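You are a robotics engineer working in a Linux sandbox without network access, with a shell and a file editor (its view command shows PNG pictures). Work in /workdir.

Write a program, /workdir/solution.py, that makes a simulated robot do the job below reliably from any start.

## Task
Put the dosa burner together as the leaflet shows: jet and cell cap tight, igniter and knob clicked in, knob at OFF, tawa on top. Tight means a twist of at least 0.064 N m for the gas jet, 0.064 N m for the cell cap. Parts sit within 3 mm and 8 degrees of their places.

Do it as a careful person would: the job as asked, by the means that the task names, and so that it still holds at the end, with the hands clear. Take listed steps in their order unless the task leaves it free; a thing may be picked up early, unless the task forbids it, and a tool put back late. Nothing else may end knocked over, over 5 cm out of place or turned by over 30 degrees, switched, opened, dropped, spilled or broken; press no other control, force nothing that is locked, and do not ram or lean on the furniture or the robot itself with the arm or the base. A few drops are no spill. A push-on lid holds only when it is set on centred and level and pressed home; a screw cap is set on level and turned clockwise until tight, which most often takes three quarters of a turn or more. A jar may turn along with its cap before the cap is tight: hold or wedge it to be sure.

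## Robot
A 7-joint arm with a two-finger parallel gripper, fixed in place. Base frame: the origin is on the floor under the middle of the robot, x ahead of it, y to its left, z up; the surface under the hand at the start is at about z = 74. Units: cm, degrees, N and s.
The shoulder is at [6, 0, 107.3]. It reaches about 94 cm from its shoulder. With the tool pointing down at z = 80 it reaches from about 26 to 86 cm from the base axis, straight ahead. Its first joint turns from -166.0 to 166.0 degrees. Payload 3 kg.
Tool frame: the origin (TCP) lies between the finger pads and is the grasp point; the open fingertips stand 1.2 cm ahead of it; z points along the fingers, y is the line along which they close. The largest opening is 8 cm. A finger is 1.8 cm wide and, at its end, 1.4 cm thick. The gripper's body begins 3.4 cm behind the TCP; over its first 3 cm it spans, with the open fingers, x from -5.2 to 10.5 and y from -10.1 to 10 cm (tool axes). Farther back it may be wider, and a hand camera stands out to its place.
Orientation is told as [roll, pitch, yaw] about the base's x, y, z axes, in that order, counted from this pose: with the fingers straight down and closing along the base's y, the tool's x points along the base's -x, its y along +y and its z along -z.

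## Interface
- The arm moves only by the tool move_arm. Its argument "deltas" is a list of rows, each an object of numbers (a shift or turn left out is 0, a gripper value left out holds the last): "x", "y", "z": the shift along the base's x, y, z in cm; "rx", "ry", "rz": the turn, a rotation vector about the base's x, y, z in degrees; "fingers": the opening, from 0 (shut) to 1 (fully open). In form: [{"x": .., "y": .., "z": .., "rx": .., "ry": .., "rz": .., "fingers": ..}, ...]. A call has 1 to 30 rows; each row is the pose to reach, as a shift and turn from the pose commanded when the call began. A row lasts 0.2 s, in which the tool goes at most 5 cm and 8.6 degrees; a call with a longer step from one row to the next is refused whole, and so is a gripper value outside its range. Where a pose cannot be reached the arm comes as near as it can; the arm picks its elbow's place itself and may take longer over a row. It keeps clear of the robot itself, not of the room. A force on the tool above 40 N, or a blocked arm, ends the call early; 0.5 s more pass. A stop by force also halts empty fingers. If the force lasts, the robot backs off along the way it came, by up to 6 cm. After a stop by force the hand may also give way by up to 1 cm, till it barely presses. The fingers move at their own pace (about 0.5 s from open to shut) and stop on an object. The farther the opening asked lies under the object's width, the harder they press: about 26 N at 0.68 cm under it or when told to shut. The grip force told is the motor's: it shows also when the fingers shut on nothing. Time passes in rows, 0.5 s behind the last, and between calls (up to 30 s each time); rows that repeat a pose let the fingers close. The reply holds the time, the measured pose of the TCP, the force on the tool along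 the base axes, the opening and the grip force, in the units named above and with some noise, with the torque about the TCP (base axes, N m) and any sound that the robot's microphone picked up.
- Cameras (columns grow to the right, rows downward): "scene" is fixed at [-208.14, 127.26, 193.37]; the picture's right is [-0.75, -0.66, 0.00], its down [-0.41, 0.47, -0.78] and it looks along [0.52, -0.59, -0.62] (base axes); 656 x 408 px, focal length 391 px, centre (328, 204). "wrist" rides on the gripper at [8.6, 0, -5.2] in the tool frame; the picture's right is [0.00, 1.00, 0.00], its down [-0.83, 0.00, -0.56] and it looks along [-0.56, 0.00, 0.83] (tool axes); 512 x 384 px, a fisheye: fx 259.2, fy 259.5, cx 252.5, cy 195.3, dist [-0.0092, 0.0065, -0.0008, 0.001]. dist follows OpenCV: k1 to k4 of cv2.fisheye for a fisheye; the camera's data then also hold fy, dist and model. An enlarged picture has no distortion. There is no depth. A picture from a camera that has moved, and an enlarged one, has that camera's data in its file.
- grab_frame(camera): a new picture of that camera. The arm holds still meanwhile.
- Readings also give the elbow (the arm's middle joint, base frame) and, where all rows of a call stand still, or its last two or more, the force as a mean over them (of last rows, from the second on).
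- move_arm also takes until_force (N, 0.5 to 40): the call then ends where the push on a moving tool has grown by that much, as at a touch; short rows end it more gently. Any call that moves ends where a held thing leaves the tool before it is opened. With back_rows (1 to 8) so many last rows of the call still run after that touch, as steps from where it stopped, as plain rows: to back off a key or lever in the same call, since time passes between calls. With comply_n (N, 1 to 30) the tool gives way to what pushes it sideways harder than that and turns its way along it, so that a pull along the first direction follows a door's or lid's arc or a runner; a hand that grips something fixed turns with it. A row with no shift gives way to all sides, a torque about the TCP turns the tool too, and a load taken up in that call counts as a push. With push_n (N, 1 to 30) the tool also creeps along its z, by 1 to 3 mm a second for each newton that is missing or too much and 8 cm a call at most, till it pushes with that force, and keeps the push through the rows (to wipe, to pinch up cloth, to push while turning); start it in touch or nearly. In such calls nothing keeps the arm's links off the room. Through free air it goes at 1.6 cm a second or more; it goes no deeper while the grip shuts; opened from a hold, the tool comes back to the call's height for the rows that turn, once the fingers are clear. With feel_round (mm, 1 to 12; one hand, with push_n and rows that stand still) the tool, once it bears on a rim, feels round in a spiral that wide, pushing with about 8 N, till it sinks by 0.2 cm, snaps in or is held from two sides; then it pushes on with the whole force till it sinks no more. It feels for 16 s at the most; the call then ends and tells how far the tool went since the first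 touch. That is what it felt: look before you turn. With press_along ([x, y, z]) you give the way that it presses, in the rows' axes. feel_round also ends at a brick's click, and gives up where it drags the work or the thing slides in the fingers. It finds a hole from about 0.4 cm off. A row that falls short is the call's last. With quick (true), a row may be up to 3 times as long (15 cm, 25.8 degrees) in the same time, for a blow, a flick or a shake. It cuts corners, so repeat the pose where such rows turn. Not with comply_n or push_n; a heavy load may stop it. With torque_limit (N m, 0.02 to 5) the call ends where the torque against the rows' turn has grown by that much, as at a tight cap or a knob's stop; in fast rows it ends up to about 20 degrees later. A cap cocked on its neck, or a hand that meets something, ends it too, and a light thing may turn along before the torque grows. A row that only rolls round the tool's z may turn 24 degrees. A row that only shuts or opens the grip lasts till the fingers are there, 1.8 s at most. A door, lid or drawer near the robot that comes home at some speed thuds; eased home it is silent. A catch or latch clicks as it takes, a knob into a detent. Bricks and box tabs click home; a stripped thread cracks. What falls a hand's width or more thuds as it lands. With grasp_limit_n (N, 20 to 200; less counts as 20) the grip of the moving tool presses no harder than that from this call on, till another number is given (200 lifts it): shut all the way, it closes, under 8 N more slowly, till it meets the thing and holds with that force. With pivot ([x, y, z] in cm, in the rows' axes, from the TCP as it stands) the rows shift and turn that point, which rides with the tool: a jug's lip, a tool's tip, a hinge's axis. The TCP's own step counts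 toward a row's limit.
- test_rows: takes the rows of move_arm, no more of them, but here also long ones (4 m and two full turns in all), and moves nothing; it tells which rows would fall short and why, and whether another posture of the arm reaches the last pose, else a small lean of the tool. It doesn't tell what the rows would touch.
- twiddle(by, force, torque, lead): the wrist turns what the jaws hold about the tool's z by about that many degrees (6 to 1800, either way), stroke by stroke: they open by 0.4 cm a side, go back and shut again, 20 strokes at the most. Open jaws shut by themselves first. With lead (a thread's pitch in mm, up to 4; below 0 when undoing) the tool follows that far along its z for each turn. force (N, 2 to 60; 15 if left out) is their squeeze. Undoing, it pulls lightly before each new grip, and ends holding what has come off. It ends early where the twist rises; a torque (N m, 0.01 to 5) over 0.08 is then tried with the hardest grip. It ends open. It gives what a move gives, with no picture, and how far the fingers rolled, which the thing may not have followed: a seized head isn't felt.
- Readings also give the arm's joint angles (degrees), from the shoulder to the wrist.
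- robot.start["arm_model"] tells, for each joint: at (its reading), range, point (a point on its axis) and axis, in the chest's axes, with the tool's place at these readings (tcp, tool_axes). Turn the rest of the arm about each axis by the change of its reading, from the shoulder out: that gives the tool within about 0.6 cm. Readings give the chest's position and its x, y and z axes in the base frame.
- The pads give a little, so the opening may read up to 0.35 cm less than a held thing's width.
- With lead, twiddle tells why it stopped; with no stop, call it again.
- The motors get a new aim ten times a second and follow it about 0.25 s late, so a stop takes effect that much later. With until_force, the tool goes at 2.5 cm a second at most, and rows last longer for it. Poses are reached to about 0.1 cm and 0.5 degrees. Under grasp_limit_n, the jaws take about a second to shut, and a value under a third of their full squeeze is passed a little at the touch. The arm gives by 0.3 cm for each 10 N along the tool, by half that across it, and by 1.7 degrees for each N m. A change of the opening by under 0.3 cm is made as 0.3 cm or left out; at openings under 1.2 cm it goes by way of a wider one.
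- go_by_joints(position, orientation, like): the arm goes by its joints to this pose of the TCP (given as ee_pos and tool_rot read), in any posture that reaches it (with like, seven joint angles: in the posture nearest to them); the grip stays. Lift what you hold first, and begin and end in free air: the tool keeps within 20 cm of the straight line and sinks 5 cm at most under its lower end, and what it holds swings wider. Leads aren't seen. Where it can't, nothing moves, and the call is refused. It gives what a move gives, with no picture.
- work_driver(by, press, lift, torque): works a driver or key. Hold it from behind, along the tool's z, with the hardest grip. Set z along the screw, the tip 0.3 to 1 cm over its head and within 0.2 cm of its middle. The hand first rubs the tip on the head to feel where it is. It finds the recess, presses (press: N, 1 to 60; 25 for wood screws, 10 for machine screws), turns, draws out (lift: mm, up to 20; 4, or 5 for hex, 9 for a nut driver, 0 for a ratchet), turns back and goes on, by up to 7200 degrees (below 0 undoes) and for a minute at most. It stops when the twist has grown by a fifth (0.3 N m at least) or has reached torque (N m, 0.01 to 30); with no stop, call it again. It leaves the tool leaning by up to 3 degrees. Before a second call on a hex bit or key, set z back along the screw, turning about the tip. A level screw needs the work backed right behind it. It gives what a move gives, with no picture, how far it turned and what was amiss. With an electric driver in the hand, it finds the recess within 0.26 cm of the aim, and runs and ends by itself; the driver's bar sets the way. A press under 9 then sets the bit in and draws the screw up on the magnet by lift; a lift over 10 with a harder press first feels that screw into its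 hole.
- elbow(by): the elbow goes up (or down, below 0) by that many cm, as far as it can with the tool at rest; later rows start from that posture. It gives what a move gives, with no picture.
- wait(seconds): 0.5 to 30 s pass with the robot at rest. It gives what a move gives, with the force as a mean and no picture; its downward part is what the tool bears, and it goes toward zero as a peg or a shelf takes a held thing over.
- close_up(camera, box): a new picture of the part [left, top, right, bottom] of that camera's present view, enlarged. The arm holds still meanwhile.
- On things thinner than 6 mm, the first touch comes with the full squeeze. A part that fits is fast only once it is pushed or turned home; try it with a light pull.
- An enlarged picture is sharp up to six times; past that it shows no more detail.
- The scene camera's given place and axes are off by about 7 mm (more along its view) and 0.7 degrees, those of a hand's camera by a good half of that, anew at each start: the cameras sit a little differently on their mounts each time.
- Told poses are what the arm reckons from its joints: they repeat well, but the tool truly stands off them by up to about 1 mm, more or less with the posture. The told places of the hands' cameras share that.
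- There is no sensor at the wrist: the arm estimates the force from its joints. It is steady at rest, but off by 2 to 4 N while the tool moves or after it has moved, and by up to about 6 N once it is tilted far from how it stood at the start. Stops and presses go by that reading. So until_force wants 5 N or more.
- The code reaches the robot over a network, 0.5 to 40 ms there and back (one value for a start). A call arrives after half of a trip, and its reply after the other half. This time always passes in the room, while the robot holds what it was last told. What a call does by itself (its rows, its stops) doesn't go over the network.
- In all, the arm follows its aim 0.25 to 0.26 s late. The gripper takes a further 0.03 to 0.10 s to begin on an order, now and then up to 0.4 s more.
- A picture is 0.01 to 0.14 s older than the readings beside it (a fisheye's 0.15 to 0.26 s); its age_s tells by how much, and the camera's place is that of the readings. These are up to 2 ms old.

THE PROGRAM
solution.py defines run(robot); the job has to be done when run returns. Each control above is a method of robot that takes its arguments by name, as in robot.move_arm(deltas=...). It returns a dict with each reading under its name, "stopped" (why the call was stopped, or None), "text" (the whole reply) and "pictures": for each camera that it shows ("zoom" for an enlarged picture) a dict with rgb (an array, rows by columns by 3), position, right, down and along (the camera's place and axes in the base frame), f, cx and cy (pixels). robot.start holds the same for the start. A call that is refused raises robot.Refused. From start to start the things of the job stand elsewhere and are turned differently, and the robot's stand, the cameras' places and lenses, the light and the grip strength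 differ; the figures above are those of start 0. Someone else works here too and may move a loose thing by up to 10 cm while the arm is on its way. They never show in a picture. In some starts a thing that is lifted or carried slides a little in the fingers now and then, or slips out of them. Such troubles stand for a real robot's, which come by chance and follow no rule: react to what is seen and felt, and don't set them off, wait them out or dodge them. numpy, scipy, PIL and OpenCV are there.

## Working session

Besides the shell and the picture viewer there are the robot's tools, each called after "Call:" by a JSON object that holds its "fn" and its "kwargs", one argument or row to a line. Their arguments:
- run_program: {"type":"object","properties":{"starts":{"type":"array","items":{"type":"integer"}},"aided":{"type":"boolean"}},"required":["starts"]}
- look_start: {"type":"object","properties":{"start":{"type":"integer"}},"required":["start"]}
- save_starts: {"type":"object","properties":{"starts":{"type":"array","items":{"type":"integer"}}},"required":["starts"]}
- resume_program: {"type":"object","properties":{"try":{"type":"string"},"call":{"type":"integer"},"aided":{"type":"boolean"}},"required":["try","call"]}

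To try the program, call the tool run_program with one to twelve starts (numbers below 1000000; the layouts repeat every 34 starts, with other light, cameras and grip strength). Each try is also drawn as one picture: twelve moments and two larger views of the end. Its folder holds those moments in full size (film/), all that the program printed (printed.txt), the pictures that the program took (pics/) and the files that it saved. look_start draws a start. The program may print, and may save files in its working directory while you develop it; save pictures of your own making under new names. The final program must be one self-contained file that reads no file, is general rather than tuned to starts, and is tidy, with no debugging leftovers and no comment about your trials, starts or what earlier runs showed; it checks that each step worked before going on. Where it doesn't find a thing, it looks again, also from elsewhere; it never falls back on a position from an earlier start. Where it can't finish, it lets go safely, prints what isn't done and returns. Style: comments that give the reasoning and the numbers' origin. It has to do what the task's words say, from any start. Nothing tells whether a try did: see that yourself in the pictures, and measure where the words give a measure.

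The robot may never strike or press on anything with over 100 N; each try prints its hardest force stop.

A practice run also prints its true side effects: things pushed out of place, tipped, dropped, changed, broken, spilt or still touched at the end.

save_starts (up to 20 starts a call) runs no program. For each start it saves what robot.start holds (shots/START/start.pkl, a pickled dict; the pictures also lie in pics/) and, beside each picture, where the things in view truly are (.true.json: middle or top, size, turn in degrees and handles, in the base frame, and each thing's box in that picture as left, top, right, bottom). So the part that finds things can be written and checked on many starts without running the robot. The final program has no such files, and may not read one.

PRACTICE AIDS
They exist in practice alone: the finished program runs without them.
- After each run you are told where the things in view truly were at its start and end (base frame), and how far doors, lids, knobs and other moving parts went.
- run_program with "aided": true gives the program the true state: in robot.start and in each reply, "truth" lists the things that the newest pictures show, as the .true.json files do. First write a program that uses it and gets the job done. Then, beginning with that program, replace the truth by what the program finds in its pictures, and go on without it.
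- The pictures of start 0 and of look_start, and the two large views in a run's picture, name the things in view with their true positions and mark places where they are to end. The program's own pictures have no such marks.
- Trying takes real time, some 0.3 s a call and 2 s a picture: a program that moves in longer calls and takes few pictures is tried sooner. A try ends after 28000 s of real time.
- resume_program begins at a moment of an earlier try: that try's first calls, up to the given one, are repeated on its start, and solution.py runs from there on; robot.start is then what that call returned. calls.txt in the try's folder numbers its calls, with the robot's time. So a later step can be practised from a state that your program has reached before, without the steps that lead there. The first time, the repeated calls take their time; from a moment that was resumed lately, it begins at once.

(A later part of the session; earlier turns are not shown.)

```bash
cd /workdir && ls dev/src && wc -l dev/src/*.py dev/trace.py && cat dev/mk.sh && cat dev/src/10_head.py dev/src/20_shapes.py dev/src/25_parts.py
```

```text
10_head.py
20_shapes.py
25_parts.py
30_vision.py
35_search.py
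50_arm.py
55_room.py
60_job.py
70_work.py
   75 dev/src/10_head.py
   98 dev/src/20_shapes.py
  115 dev/src/25_parts.py
  190 dev/src/30_vision.py
  221 dev/src/35_search.py
  167 dev/src/50_arm.py
  152 dev/src/55_room.py
  249 dev/src/60_job.py
  317 dev/src/70_work.py
  105 dev/trace.py
 1689 total
cd /workdir; cat dev/src/*.py dev/trace.py $1 > solution.py; python3 -m pyflakes solution.py 2>/dev/null | grep -v redefinition; python3 -c "import ast;ast.parse(open('solution.py').read())"
"""Assemble the dosa burner in the order of its leaflet."""
from typing import NamedTuple

import cv2
import numpy as np
from scipy.spatial.transform import Rotation

UP = np.array([0.0, 0.0, 1.0])
TOOL_DOWN = np.diag([-1.0, 1.0, -1.0])      # tool axes at roll = pitch = yaw = 0


def turn(axis, degrees):
    """Rotation matrix about 'x', 'y', 'z' or about a vector."""
    axis = np.eye(3)["xyz".index(axis)] if isinstance(axis, str) else unit(axis)
    return Rotation.from_rotvec(axis * degrees, degrees=True).as_matrix()


def from_rotvec(degrees):
    return Rotation.from_rotvec(degrees, degrees=True).as_matrix()


def to_rotvec(matrix):
    return Rotation.from_matrix(matrix).as_rotvec(degrees=True)


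def unit(v):
    v = np.asarray(v, float)
    return v / (np.linalg.norm(v, axis=-1, keepdims=True) + 1e-12)


def wrap(angle, period=360.0):
    return (angle + period / 2) % period - period / 2


def bearing(v):
    return float(np.degrees(np.arctan2(v[1], v[0])))


def angle_between(a, b):
    return float(np.degrees(np.arccos(np.clip(unit(a) @ unit(b), -1, 1))))


class Pose:
    """A place p and axes R; calling it maps local points into the parent frame."""

    def __init__(self, p=(0, 0, 0), R=np.eye(3)):
        self.p, self.R = np.array(p, float), np.array(R, float)

    def __call__(self, points):
        return np.asarray(points, float) @ self.R.T + self.p

    def __matmul__(self, other):
        return Pose(self(other.p), self.R @ other.R)

    def inv(self):
        return Pose(-self.R.T @ self.p, self.R.T)

    def moved(self, shift):
        return Pose(self.p + shift, self.R)

    def raised(self, height):
        return self.moved(UP * height)

    @property
    def yaw(self):
        return bearing(self.R[:, 0])

    @property
    def tilt(self):
        return angle_between(self.R[:, 2], UP)


def level(p, yaw=0.0):
    return Pose(p, turn("z", yaw))


# ---------------------------------------------------------------- shapes

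class Lathe:
    """A turned solid given by its (radius, height) outline; each corner is a visible rim."""
    CELL = 0.025

    def __init__(self, outline, plain=()):
        self.outline = np.array(outline, float)
        self.rims = [c for i, c in enumerate(self.outline) if c[0] > 0 and i not in plain]
        self.low = self.outline[:, 1].min()
        cells = (self.outline - [0, self.low]) / self.CELL + 2
        cells[self.outline[:, 0] == 0, 0] = 0
        mask = np.zeros(cells.max(0).astype(int)[::-1] + 4, np.uint8)
        cv2.fillPoly(mask, [np.round(cells).astype(np.int32)], 1)
        self.mask = cv2.erode(mask, np.ones((3, 3), np.uint8)) > 0   # so a rim never hides itself

    def holds(self, q):
        col = np.hypot(q[..., 0], q[..., 1]) / self.CELL + 2.5
        row = (q[..., 2] - self.low) / self.CELL + 2.5
        rows, cols = self.mask.shape
        return self.mask[np.clip(row, 0, rows - 1).astype(int), np.clip(col, 0, cols - 1).astype(int)]

    def edges(self, eye, gap):
        """Points and tangents of the rims, and of the two flanks as seen from the eye."""
        out = []
        for r, z in self.rims:
            a = np.linspace(0, 2 * np.pi, int(np.clip(2 * np.pi * r / gap, 8, 90)), endpoint=False)
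            out.append((np.c_[r * np.cos(a), r * np.sin(a), 0 * a + z], np.c_[-np.sin(a), np.cos(a), 0 * a]))
        for (r0, z0), (r1, z1) in zip(self.outline[:-1], self.outline[1:]):
            if z1 - z0 > 0.4 and abs(r1 - r0) < 0.1 and np.hypot(*eye[:2]) > 1.2 * r0 > 0:
                for side in (-1, 1):
                    a = np.arctan2(eye[1], eye[0]) + side * np.arccos(r0 / np.hypot(*eye[:2]))
                    c, s = np.cos(a), np.sin(a)
                    out.append(segment((r0 * c, r0 * s, z0), (r1 * c, r1 * s, z1), gap))
        return out


class Block:
    """A box between two corners; its twelve edges are visible unless it is plain."""

    def __init__(self, low, high, plain=False):
        self.low, self.high, self.plain = np.array(low, float), np.array(high, float), plain

    def holds(self, q):
        return np.all((q > self.low + 0.02) & (q < self.high - 0.02), axis=-1)

    def edges(self, eye, gap):
        out = []
        for k in range(0 if self.plain else 3):
            for i in (0, 1):
                for j in (0, 1):
                    a = np.where(np.roll([0, i, j], k), self.high, self.low)
                    b = np.where(np.roll([1, i, j], k), self.high, self.low)
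                    out.append(segment(a, b, gap))
        return out


class Line:
    """An edge that hides nothing: a print on a face, or the rim of a flat sheet."""

    def __init__(self, corners):
        self.corners = np.array(corners, float)

    def holds(self, points):
        return np.zeros(points.shape[:-1], bool)

    def edges(self, eye, gap):
        return [segment(a, b, gap) for a, b in zip(self.corners[:-1], self.corners[1:])]


class Placed:
    """A solid at a pose within a larger shape. A shape is a list of solids."""

    def __init__(self, solid, at):
        self.solid, self.at, self.back = solid, at, at.inv()

    def holds(self, points):
        return self.solid.holds(self.back(points))

    def edges(self, eye, gap):
        return [(self.at(p), t @ self.at.R.T) for p, t in self.solid.edges(self.back(eye), gap)]


def segment(a, b, gap):
    a, b = np.array(a, float), np.array(b, float)
    n = int(np.clip(np.linalg.norm(b - a) / gap, 1, 40))
    return a + np.outer((np.arange(n) + 0.5) / n, b - a), np.tile(unit(b - a), (n, 1))


def ring_line(x, y, z, radius):
    a = np.linspace(0, 2 * np.pi, 25)
    return Line(np.c_[x + radius * np.cos(a), y + radius * np.sin(a), 0 * a + z])


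def inside(shape, points):
    return np.any([solid.holds(points) for solid in shape], axis=0)


# Sizes in cm, measured on enlarged side and top views. Each part has its origin in the middle
# of its foot and z up. The body's origin is on its top sheet under the burner's axis, with
# y towards the igniter's socket.
TABLE_Z, BOARD_Z, SHEET_Z = 74.0, 75.0, 81.25
SOCKET_XY, TUBE_XY, STEM_XY = (0.0, 4.25), (-7.2, -12.33), (7.2, -12.33)
SHEET_X, SHEET_FRONT, SHEET_BACK = 12.0, -16.0, 10.95

BOSS = [Lathe([(0, 0), (2.45, 0), (2.45, 0.4), (2.3, 0.56), (1.2, 0.56), (1.2, 1.39), (1.05, 1.56),
               (0.3, 1.56), (0.3, 2.1), (0.2, 2.24), (0, 2.24)])]
SOCKET = [Placed(Lathe([(0, 0), (0.69, 0), (0.69, 0.95), (0.39, 1.0), (0.33, 0.92), (0.33, 0.05), (0, 0.05)],
                       plain=(5,)), Pose((*SOCKET_XY, 0)))]
TUBE = [Placed(Lathe([(0.75, 0), (1.05, 0), (1.05, 0.65), (0.81, 0.69), (0.75, 0.58)], plain=(0,)),
               Pose((*TUBE_XY, 0)))]
STEM = [Placed(Lathe([(0, 0), (0.8, 0), (0.8, 0.13), (0.3, 0.17), (0.3, 0.86), (0.2, 0.98), (0, 0.98)]),
               Pose((*STEM_XY, 0)))]
CASE = [Block((-SHEET_X, SHEET_FRONT, TABLE_Z - SHEET_Z), (SHEET_X, SHEET_BACK, -0.15), plain=True)]
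SHEET = [Line([(s * SHEET_X, SHEET_FRONT + 2.5, -0.1), (s * SHEET_X, SHEET_BACK - 2.5, -0.1)]) for s in (-1, 1)] + \
        [Line([(2.5 - SHEET_X, y, -0.1), (SHEET_X - 2.5, y, -0.1)]) for y in (SHEET_FRONT, SHEET_BACK)]
HANDLE = Pose((14.2, 0, 2.1), turn("y", 81.5))

SHAPES = {
    "jet": [Lathe([(0, 0.9), (0.33, 0.9), (0.38, 0), (0.78, 0.02), (0.78, 1.26), (0.63, 1.26), (0.35, 1.5), (0, 1.57)],
                  plain=(1, 6))],
    "pan": [Lathe([(2.5, 0), (7.8, 0), (7.8, 0.6), (7.43, 0.57), (7.4, 0.3), (2.87, 0.3), (2.85, 1.33), (2.5, 1.31)]),
            ring_line(*SOCKET_XY, 0.3, 0.83)],
    "igniter": [Lathe([(0, 0), (0.21, 0), (0.29, 0.1), (0.29, 0.9), (0.6, 0.9), (0.6, 2.65), (0.45, 2.8), (0.11, 2.8),
                       (0.11, 3.4), (0, 3.4)])],
    "cup": [Lathe([(1.26, 0), (2.0, 0.08), (2.0, 1.5), (2.9, 1.5), (2.9, 2.6), (2.23, 2.56), (2.2, 1.9),
                   (1.27, 1.86)])],
    "ring": [Lathe([(1.48, 0.05), (2.0, 0), (2.15, 0.78), (2.95, 0.78), (2.95, 1.68), (1.53, 1.69)])],
    "top": [Lathe([(0, 0), (1.45, 0), (1.45, 0.6), (2.1, 0.6), (2.1, 1.3), (1.2, 1.5), (0, 1.6)], plain=(5,))],
    "cell": [Lathe([(0, 0), (0.7, 0), (0.7, 3.6), (0.7, 4.85), (0.26, 4.9), (0.26, 5.0), (0, 5.0)], plain=(4,))],
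    "cap": [Lathe([(0, 1.5), (1.1, 1.5), (1.12, 0), (1.43, 0.03), (1.41, 1.78), (0, 1.78)], plain=(1,))],
    "knob": [Lathe([(0, 0), (1.78, 0), (1.79, 0.85), (1.68, 0.9), (0, 0.9)]),
             Block((-0.56, -1.66, 1.0), (0.56, 1.66, 2.42)),
             Line([(-0.1, 0.35, 2.51), (0.1, 0.35, 2.51), (0.1, 1.47, 2.51), (-0.1, 1.47, 2.51), (-0.1, 0.35, 2.51)])],
    "stand": [Lathe([(8.1, 0), (8.8, 0), (8.8, 0.7), (8.1, 0.7)])] +
             [Placed(Block(low, high), level((0, 0, 0), yaw)) for yaw in (45, 135, 225, 315)
              for low, high in (((3.65, -0.3, 4.7), (8.8, 0.3, 5.95)), ((8.1, -0.33, 0.7), (8.8, 0.33, 4.7)))],
    "tawa": [Lathe([(0, 0), (6, 0), (11.5, 0.85), (0, 0.85)], plain=(1,)),
             Placed(Lathe([(0, 0), (1.05, 0), (1.22, 1.2), (1.25, 9.3), (0.8, 10.7), (0, 10.7)], plain=(2, 3)), HANDLE),
             Block((11.5, -1.1, 1.0), (14.2, 1.1, 1.5), plain=True)],
}

BODY = BOSS + SOCKET + TUBE + STEM
# The wooden holders that are fixed to the boards for the two long parts.
HOLDERS = {"igniter": [Lathe([(0.33, 0), (1.0, 0), (1.0, 1.2), (0.33, 1.2)], plain=(0,))],
           "cell": [Lathe([(0.75, 0), (1.25, 0), (1.25, 1.2), (0.75, 1.2)], plain=(0,))]}


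def dots(radius, z, count=12):
    a = np.linspace(0, 2 * np.pi, count, endpoint=False)
    return np.c_[radius * np.cos(a), radius * np.sin(a), 0 * a + z]


# A colour is log(red / green), log(blue / green) and log brightness against mid grey, then the
# spread of the first two and of the last. They are measured with the steel sheet taken as neutral.
BRASS, RED, BLUE = (0.21, -0.68, -0.1, 0.13, 0.5), (0.7, 0, 0.1, 0.28, 0.7), (-0.12, 0.4, -0.6, 0.2, 0.5)
WHITE, ZINC, DARK = (0.02, -0.02, 0.45, 0.1, 0.45), (0.02, -0.02, 0, 0.06, 0.4), (0, 0.03, -0.35, 0.06, 0.4)
ENAMEL, IRON, BLACK = (-0.05, 0.02, -0.35, 0.05, 0.5), (0.05, 0, -0.4, 0.05, 0.4), (0.03, -0.01, -0.8, 0.09, 0.4)
TEAK, STEEL, MARK = (0.36, -0.22, -0.1, 0.08, 0.5), (0, 0, 0.25, 0.08, 0.35), (0, 0, 0.2, 0.12, 0.6)
WOOD, CLOTH = (0.21, -0.25, 0, 0.08, 0.6), (-0.13, -0.07, 0, 0.06, 0.6)

# Points inside each part, which from any side show its colour.
PAINT = {
    "jet": [(BRASS, dots(0.4, 0.7))],
    "pan": [(ENAMEL, np.r_[dots(3.4, 0.2), dots(6.5, 0.2)])],
    "igniter": [(WHITE, np.r_[dots(0.2, 1.4, 4), dots(0.2, 2.3, 4)])],
    "cup": [(ZINC, np.r_[dots(2.55, 2.2), dots(1.65, 1.2)])],
    "ring": [(BRASS, dots(2.2, 1.3))],
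    "top": [(DARK, np.r_[dots(0.5, 1.0), dots(1.6, 1.0)])],
    "cell": [(BLUE, np.r_[dots(0.3, 0.7, 4), dots(0.3, 1.3, 4)])],
    "cap": [(RED, dots(0.9, 1.0))],
    "knob": [(BLACK, np.r_[dots(1.3, 0.5), [(0, -0.7, 2.5), (0, -1.2, 2.5)]]),
             (MARK, np.array([(0, 0.7, 2.5), (0, 1.2, 2.5)]))],
    "stand": [(BLACK, np.r_[dots(8.45, 0.35, 24), dots(6, 5.4, 8)[1::2], dots(4.5, 5.4, 8)[1::2]])],
    "tawa": [(IRON, np.r_[dots(5, 0.6), dots(10, 0.8)]), (TEAK, HANDLE([(0, 0, z) for z in (2, 4, 6, 8)])),
             (IRON, np.array([(12.2, 0, 1.3), (12.8, 0, 1.3), (13.4, 0, 1.3)]))],
}
# From above each part is a patch of its first colour: inner radius, outer radius, height.
PATCH = {"jet": (0, 0.7, 0.7), "pan": (3, 7.5, 0.3), "igniter": (0, 0.6, 0.8), "cup": (1.5, 2.8, 2.2),
         "ring": (1.7, 2.8, 1.3), "top": (0, 2.0, 1.0), "cell": (0, 0.6, 1.6), "cap": (0, 1.3, 1.2),
         "knob": (0, 1.7, 1.0), "stand": (8.1, 8.8, 0.35), "tawa": (0, 11, 0.8)}
# Parts that are not round: after how many degrees they look the same, and a fine enough search step.
PERIOD = {"pan": (360, 5), "knob": (360, 12), "stand": (90, 2.5), "tawa": (360, 3)}
LONG, STUBBY = ("igniter", "cell"), ("jet", "cap")      # these can come to lie on their sides


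class Seat(NamedTuple):
    """Where a part belongs, in the body's frame. Heights are those of its foot above the sheet."""
    xy: tuple
    home: float         # when it is fully home
    entry: float        # when it first meets what takes it
    let_go: float       # when it is in far enough to be let go
    yaw: float = 0.0


# In the leaflet's order. The heights come from the sizes above and from touching down on each seat.
# The knob's mark is its y, and OFF is printed on the body's y side of the stem. The leaflet's view
# from above has the tawa's handle 39 degrees off the body's x.
SEATS = {"jet": Seat((0, 0), 1.56, 2.24, 2.15), "pan": Seat((0, 0), 0, 1.0, 0.05),
         "igniter": Seat(SOCKET_XY, 0.05, 1.0, 0.4), "cup": Seat((0, 0), 0.55, 1.56, 0.6),
         "ring": Seat((0, 0), 2.45, 3.15, 2.5), "top": Seat((0, 0), 3.55, 4.15, 3.6),
         "cell": Seat(TUBE_XY, -3.65, 0.7, -2.4), "cap": Seat(TUBE_XY, 0, 0.7, 0.5),
         "knob": Seat(STEM_XY, 0.17, 1.0, 0.3), "stand": Seat((0, 0), 0, 0.6, 0.05),
         "tawa": Seat((0, 0), 5.95, 5.95, 6.0, -39)}
PITCH_MM = {"jet": 1.0, "cap": 1.5}     # the screwed parts and how far they sink in a turn
CLICKED = {"igniter": (2.8, 0.6), "knob": (2.45, 0.0)}     # height of the face to press, finger opening for it

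# How each upright part is held: the fingertips' height above its foot, and the opening when shut on it.
# The heights leave the fingers just clear of what is round the seat.
HOLDS = {"jet": (0.25, 1.5), "pan": (0.45, 5.67), "igniter": (1.3, 1.08), "cup": (1.4, 5.74), "ring": (0.65, 5.81),
         "top": (0.45, 4.09), "cell": (3.4, 1.33), "cap": (0.4, 2.73), "knob": (1.05, 1.15), "stand": (3.85, 0.59),
         "tawa": (0.15, 2.2)}
```

```bash
cd /workdir && cat dev/src/50_arm.py dev/src/55_room.py
```

```text
# ---------------------------------------------------------------- the arm

SHOULDER = np.array([6.0, 0.0, 107.3])
TIP = 1.2                   # the fingertips stand this far ahead of the TCP
FULL_WIDTH = 8.0
# The wrist camera in the tool frame, as the robot's description gives it.
CAMERA = Pose((8.6, 0, -5.2), np.column_stack([(0, 1, 0), (-0.827, 0, -0.562), (-0.562, 0, 0.827)]))


class Trouble(Exception):
    """A step did not go as it should."""


class BodyMoved(Trouble):
    """The body has to be found anew."""


def azimuth(p):
    return bearing(p - SHOULDER)


def tool_pose(p, yaw, pitch=0.0):
    """Fingers down, the camera behind them as seen along yaw; pitch > 0 points them ahead."""
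    return Pose(p, turn("z", yaw) @ turn("y", -pitch) @ TOOL_DOWN)


def lean_and_yaw(pose):
    """Splits a tool pose into its lean off the vertical (rotation vector) and its yaw. The yaw
    is counted so that it never crosses the last joint's stop, 225 degrees left of the arm."""
    z = pose.R[:, 2]
    lean = unit(np.cross(-UP, z)) * angle_between(-UP, z)
    yaw = bearing(-(from_rotvec(lean).T @ pose.R)[:, 0])
    middle = azimuth(pose.p) + 45
    return lean, middle + wrap(yaw - middle)


def stretch(pose):
    """Distance from shoulder to wrist. By the arm model the wrist lies 20.7 behind the TCP and
    8.8 beside the tool's axis, and the elbow is straight at 71.9."""
    d = pose((0, 0, -20.7)) - SHOULDER
    along = d @ pose.R[:, 2]
    return float(np.hypot(along, np.sqrt(d @ d - along ** 2) - 8.8))


def reachable(pose):
    twist = lean_and_yaw(pose)[1] - azimuth(pose.p)     # the last joint allows -119 to 209
    return stretch(pose) < 71.0 and -100 < twist < 200


class Arm:
    """Turns goals in the base frame into calls, and keeps the latest readings."""

    def __init__(self, robot):
        self.robot = robot
        self.mount, self.tint = np.zeros(6), np.zeros(2)
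        self.clicks = 0             # how many snaps the microphone has picked up
        self.read(robot.start)
        self.aim = self.tool        # the pose last commanded, from which rows count
        self.lens = self.picture().data

    def read(self, reply):
        self.reply = reply
        R = Rotation.from_euler("xyz", reply["tool_rot"], degrees=True).as_matrix() @ TOOL_DOWN
        self.tool = Pose(reply["ee_pos"], R)
        self.width = reply["width"]
        self.clicks += any(sound in str(reply.get("heard", "")) for sound in ("snap", "click"))
        return reply

    def call(self, name, **arguments):
        """A control that leaves the arm at a pose of its own choosing."""
        reply = self.read(getattr(self.robot, name)(**arguments))
        self.aim = self.tool
        return reply

    def rows(self, poses):
        return [dict(zip(("x", "y", "z", "rx", "ry", "rz"),
                         map(float, np.r_[p.p - self.aim.p, to_rotvec(p.R @ self.aim.R.T)]))) for p in poses]

    def can_follow(self, poses):
        return "every row is in reach" in self.robot.test_rows(deltas=self.rows(poses))["text"]

    def follow(self, poses, width=None, **options):
        """One row for each pose. Returns why the arm stopped early, or None."""
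        for first in range(0, len(poses), 20):      # 20 rows stay under half a turn
            batch = poses[first:first + 20]
            rows = self.rows(batch)
            if width is not None:
                for row in rows:
                    row["fingers"] = float(np.clip(width / FULL_WIDTH, 0, 1))
            reply = self.read(self.robot.move_arm(deltas=rows, **options))
            self.aim = batch[-1]
            why = reply["stopped"] or ("the pose is out of reach" if "out of reach" in reply["text"] else None)
            if why or "push_n" in options:
                self.aim = self.tool
            if why:
                return why
        return None

    def path(self, start, goal, speed, ease=True, pivot=(0, 0, 0)):
        """Rows along a straight line of the tool's point pivot; speed in cm/s."""
        (lean0, yaw0), (lean1, yaw1) = lean_and_yaw(start), lean_and_yaw(goal)
        a, b = start(pivot), goal(pivot)
        degrees = abs(yaw1 - yaw0) + np.linalg.norm(lean1 - lean0)
        rows = max(np.linalg.norm(b - a) / (0.2 * speed), degrees / min(7.5, 0.6 * speed), 1)
        n = int(np.ceil(rows * (1.25 if ease else 1)))
        pace = np.minimum(1, np.minimum(np.arange(n) + 0.5, n - 0.5 - np.arange(n)) / (0.2 * n)) if ease else np.ones(n)
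        poses = []
        for s in np.cumsum(pace) / pace.sum():
            R = from_rotvec(lean0 + s * (lean1 - lean0)) @ turn("z", yaw0 + s * (yaw1 - yaw0)) @ TOOL_DOWN
            poses.append(Pose(a + s * (b - a) - R @ pivot, R))
        return poses

    def move(self, *goals, speed=22.0, width=None, pivot=(0, 0, 0)):
        """Through free air, by way of all goals."""
        poses = []
        for goal in goals:
            poses += self.path(poses[-1] if poses else self.aim, goal, speed, pivot=pivot)
        why = self.follow(poses, width)
        if why:
            raise Trouble(f"the arm stopped on its way: {why}")

    def settle(self):
        """Lets the arm come to rest and takes out what is left of its lag."""
        goal = self.aim
        self.wait()
        if np.linalg.norm(self.tool.p - goal.p) > 0.02 or np.linalg.norm(to_rotvec(self.tool.R @ goal.R.T)) > 0.25:
            self.aim = self.tool
            self.follow([goal] * 3)

    def wait(self, seconds=0.5):
        return self.read(self.robot.wait(seconds=seconds))

    def rest(self):
        """A halt in free air. There the arm stands where it is told, so the count starts afresh."""
        self.wait()
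        self.aim = self.tool

    def lower(self, distance, force, speed=0.8):
        """Straight down till the push has grown by force. True if it did."""
        why = self.follow(self.path(self.aim, self.aim.raised(-distance), speed, ease=False), until_force=force)
        if why and "left the tool" in why:
            raise Trouble(why)
        return bool(why)

    def grip(self, width, **options):
        self.follow([self.aim] * 3, width, **options)

    def picture(self):
        picture = self.robot.grab_frame(camera="wrist")["pictures"]["wrist"]
        return View(picture, self.mount, self.tool, self.width, self.tint)

    def close_up(self, points, margin):
        """An enlarged picture that holds these points and margin cm round them."""
        lens = self.lens
        camera = self.tool @ CAMERA @ Pose(self.mount[3:], from_rotvec(self.mount[:3]))
        q = camera.inv()(np.reshape(points, (-1, 3)))
        uv = np.array([lens["cx"], lens["cy"]]) + lens["f"] * fisheye_map(q, lens["dist"])
        pad = (margin * lens["f"] / np.linalg.norm(q, axis=1))[:, None]
        size = np.array(lens["rgb"].shape[1::-1])
        low, high = (uv - pad).min(0), (uv + pad).max(0)
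        half = np.clip((high - low).max() / 2, 40, 180)     # 80 px give the sixfold that is still sharp
        middle = np.clip((low + high) / 2, half, size - half)
        box = [int(v) for v in np.r_[middle - half, middle + half]]
        picture = self.robot.close_up(camera="wrist", box=box)["pictures"]["zoom"]
        return View(picture, self.mount, self.tool, self.width, self.tint)


# ---------------------------------------------------------------- keeping the hand clear

def cloud(shape, pose):
    """Points along all edges of a shape: what a hand coming from above can meet first."""
    return pose(np.concatenate([p for solid in shape for p, _ in solid.edges(UP * 100, 0.3)]))


def flat_cloud(xs, ys, z):
    return np.array([(x, y, z) for x in xs for y in ys])


SHEET_CLOUD = flat_cloud(np.linspace(-SHEET_X, SHEET_X, 25), np.linspace(SHEET_FRONT, SHEET_BACK, 28), 0)


def hand_outline(width):
    """The hand as seen from ahead: rectangles (x from, to, y from, to) and how far each reaches
    along z. A finger thickens from 1.4 at its tip to 2.7; then come the palm, the box behind it
    and the camera, all from the robot's description."""
    w = width / 2
    fingers = [(-1.0, 1.0, *sorted((s * w, s * (w + thick))), front)
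               for thick, front in ((1.5, TIP), (1.75, 0.9), (2.0, 0.3), (2.3, -0.4), (2.7, -1.2)) for s in (-1, 1)]
    return np.array(fingers + [(-2.2, 2.2, -10.2, 10.2, -3.4), (-3.2, 3.2, -10.2, 10.2, -4.4),
                               (-5.2, 0, -4, 4, -4.4), (0, 10.5, -2.5, 2.5, -4.0)])


def clearance(tool, width, points):
    """Least distance of the points from the hand, and from its way in along the tool's z."""
    q = tool.inv()(points)
    q = q[(q[:, 2] < TIP + 3) & (np.abs(q[:, 0] - 2.6) < 11) & (np.abs(q[:, 1]) < 13.5)]
    if not len(q):
        return 3.0
    box = hand_outline(width)[:, None]
    gaps = np.stack([np.maximum(box[..., 0] - q[:, 0], q[:, 0] - box[..., 1]),
                     np.maximum(box[..., 2] - q[:, 1], q[:, 1] - box[..., 3]), q[:, 2] - box[..., 4]])
    return float(min(3.0, np.min(np.linalg.norm(np.maximum(gaps, 0), axis=0) + np.minimum(gaps.max(0), 0))))


def lowest_point(tool):
    """How far the hand reaches below the TCP."""
    corners = [(x, y, front) for *sides, front in hand_outline(FULL_WIDTH / 2) for x in sides[:2] for y in sides[2:]]
    return -float((np.array(corners) @ tool.R[2]).min())


def room_for(tool, width, points):
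    """Clearance of a hand that comes straight down to a pose."""
    heights = (0,) if tool.tilt > 177 else (0, 0.8, 2, 4)
    return min(clearance(tool.raised(h), width, points) for h in heights)


def rating(tool, room):
    """Room counts up to 1 cm, and a touch fourfold. Little twist against the arm is preferred,
    as the camera was calibrated there."""
    twist = lean_and_yaw(tool)[1] - azimuth(tool.p)
    return min(room, 1.0) + 3 * min(room, 0.2) + 0.05 * room - abs(twist) / 500


def near(points, spot, distance):
    return points[np.linalg.norm(points[:, :2] - spot[:2], axis=1) < distance]


# ---------------------------------------------------------------- ways to take hold

class Grasp(NamedTuple):
    tool: Pose
    width: float        # the opening when shut on the part
    opening: float      # the opening on the way in
    cost: float


def pinch(xy, bottom, yaw, pitch):
    """A tool pose with the pads' front ends beside the point xy and their lowest corner at height bottom."""
    tool = tool_pose((0, 0, 0), yaw, pitch)
    corner = tool((np.copysign(0.9, pitch), 0, TIP))
    contact = tool((0.55 * pitch / 45, 0, 0.85))
    return tool.moved((xy[0] - contact[0], xy[1] - contact[1], bottom - corner[2]))


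def is_lying(pose):
    return 45 < pose.tilt < 135


def foot_bearing(pose):
    return bearing(-pose.R[:, 2])


def ground_under(name, pose):
    """The spot under a part's middle at the height of its lowest side."""
    return pose(middle_of(name)) - (UP * radius_of(name) if is_lying(pose) else middle_of(name))


def resting(name, pose):
    """The pose with what is known of resting things put in: a part that is nearly level is
    level, and lies on the table, a board or the sheet if it is nearly there."""
    if abs(wrap(pose.tilt, 90)) > 5:
        return pose
    spot = ground_under(name, pose)
    if is_lying(pose) or name not in LONG:      # holders raise the long parts
        spot[2] = next((z for z in (TABLE_Z, BOARD_Z, SHEET_Z) if abs(spot[2] - z) < 0.45), spot[2])
    return laid(name, pose, spot, foot_bearing(pose) if is_lying(pose) else pose.yaw)


def laid(name, pose, spot, yaw):
    """The part on a spot, the same side up as in the pose."""
    if is_lying(pose):
        return lying(name, spot, yaw)
    return level(spot, yaw) if pose.tilt < 90 else level(spot + 2 * middle_of(name), yaw) @ Pose(R=turn("x", 180))


def grasps(name, pose):
    """All ways to take a part as it stands. A leaning hand and a narrow opening cost a little,
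    so they serve only where reach or room is short."""
    tips, width = HOLDS[name]
    dear = 3 if name in STUBBY else 1       # they can only be screwed on from an upright hand
    leans = [(0, 0)] + [(side * pitch, dear * cost) for pitch, cost in ((12, 0.5), (24, 0.9)) for side in (1, -1)]
    if is_lying(pose):
        # Across the part, where shutting straightens a slight skew, or else by its two ends.
        middle, length = pose(middle_of(name)), 2 * middle_of(name)[2]
        holds = [(pose(middle_of(name) + UP * along), foot_bearing(pose) + flip + skew, width, 1.2 * abs(along) + abs(skew) / 25)
                 for along in (0, -0.4, 0.4) for flip in (0, 180) for skew in (0, -12, 12, -24, 24)]
        holds += [(middle, foot_bearing(pose) + side, length - 0.1, 1.3) for side in (-90, 90) if name in LONG]
        holds = [(point, point[2] - radius_of(name) + 0.1, *rest) for point, *rest in holds]
    elif name == "stand":
        # One of its four arms near the inner end, so that the stand hangs nearly level.
        holds = [(pose(turn("z", arm) @ (4.7, 0, 0)), pose.p[2] + tips, pose.yaw + arm + flip, width, 0)
                 for arm in (45, 135, 225, 315) for flip in (0, 180)]
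    elif name == "tawa":
        # The round handle would let 8 N of pan swing down. Held by the flat strap, with the hand
        # leaning 8 degrees, the handle bears on the camera's housing and the pan hangs level.
        holds, leans = [(pose((12.8, 0, 0)), pose.p[2] + tips, pose.yaw + 180, width, 0)], [(8, 0)]
    else:
        yaws = pose.yaw + (np.array([90, 270]) if name == "knob" else np.arange(0, 360, 6))
        spot = ground_under(name, pose)
        holds = [(spot, spot[2] + tips, yaw, width, 0) for yaw in yaws]
    return [Grasp(pinch(point, bottom, yaw, pitch), width, width + spare, cost + lean_cost + spare_cost)
            for point, bottom, yaw, width, cost in holds for pitch, lean_cost in leans
            for spare, spare_cost in ((1.4, 0), (0.8, 0.45))]


def turning_grasps(name, pose):
    """With the hand leaning 45 degrees ahead; leaning it 45 degrees back then gives the part a quarter
    turn. A long part is taken high up, leaving its foot free to go in. A stubby one is taken with the
    pads' front edge 0.75 from its leading end, so that their corners miss the sheet before and after."""
    width = HOLDS[name][1]
    if name in LONG:
        point = pose(UP * {"igniter": 2.25, "cell": 3.7}[name])
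        tool = pinch(point, point[2] - radius_of(name) + 0.1, foot_bearing(pose), 45)
    else:
        point = pose(UP * 0.75) if is_lying(pose) else ground_under(name, pose) + UP * 0.75
        tool = tool_pose(point, foot_bearing(pose) if is_lying(pose) else azimuth(point) + 15, 45) @ Pose((0, 0, -TIP))
    return [Grasp(tool, width, width + 1.4, 0)]
```

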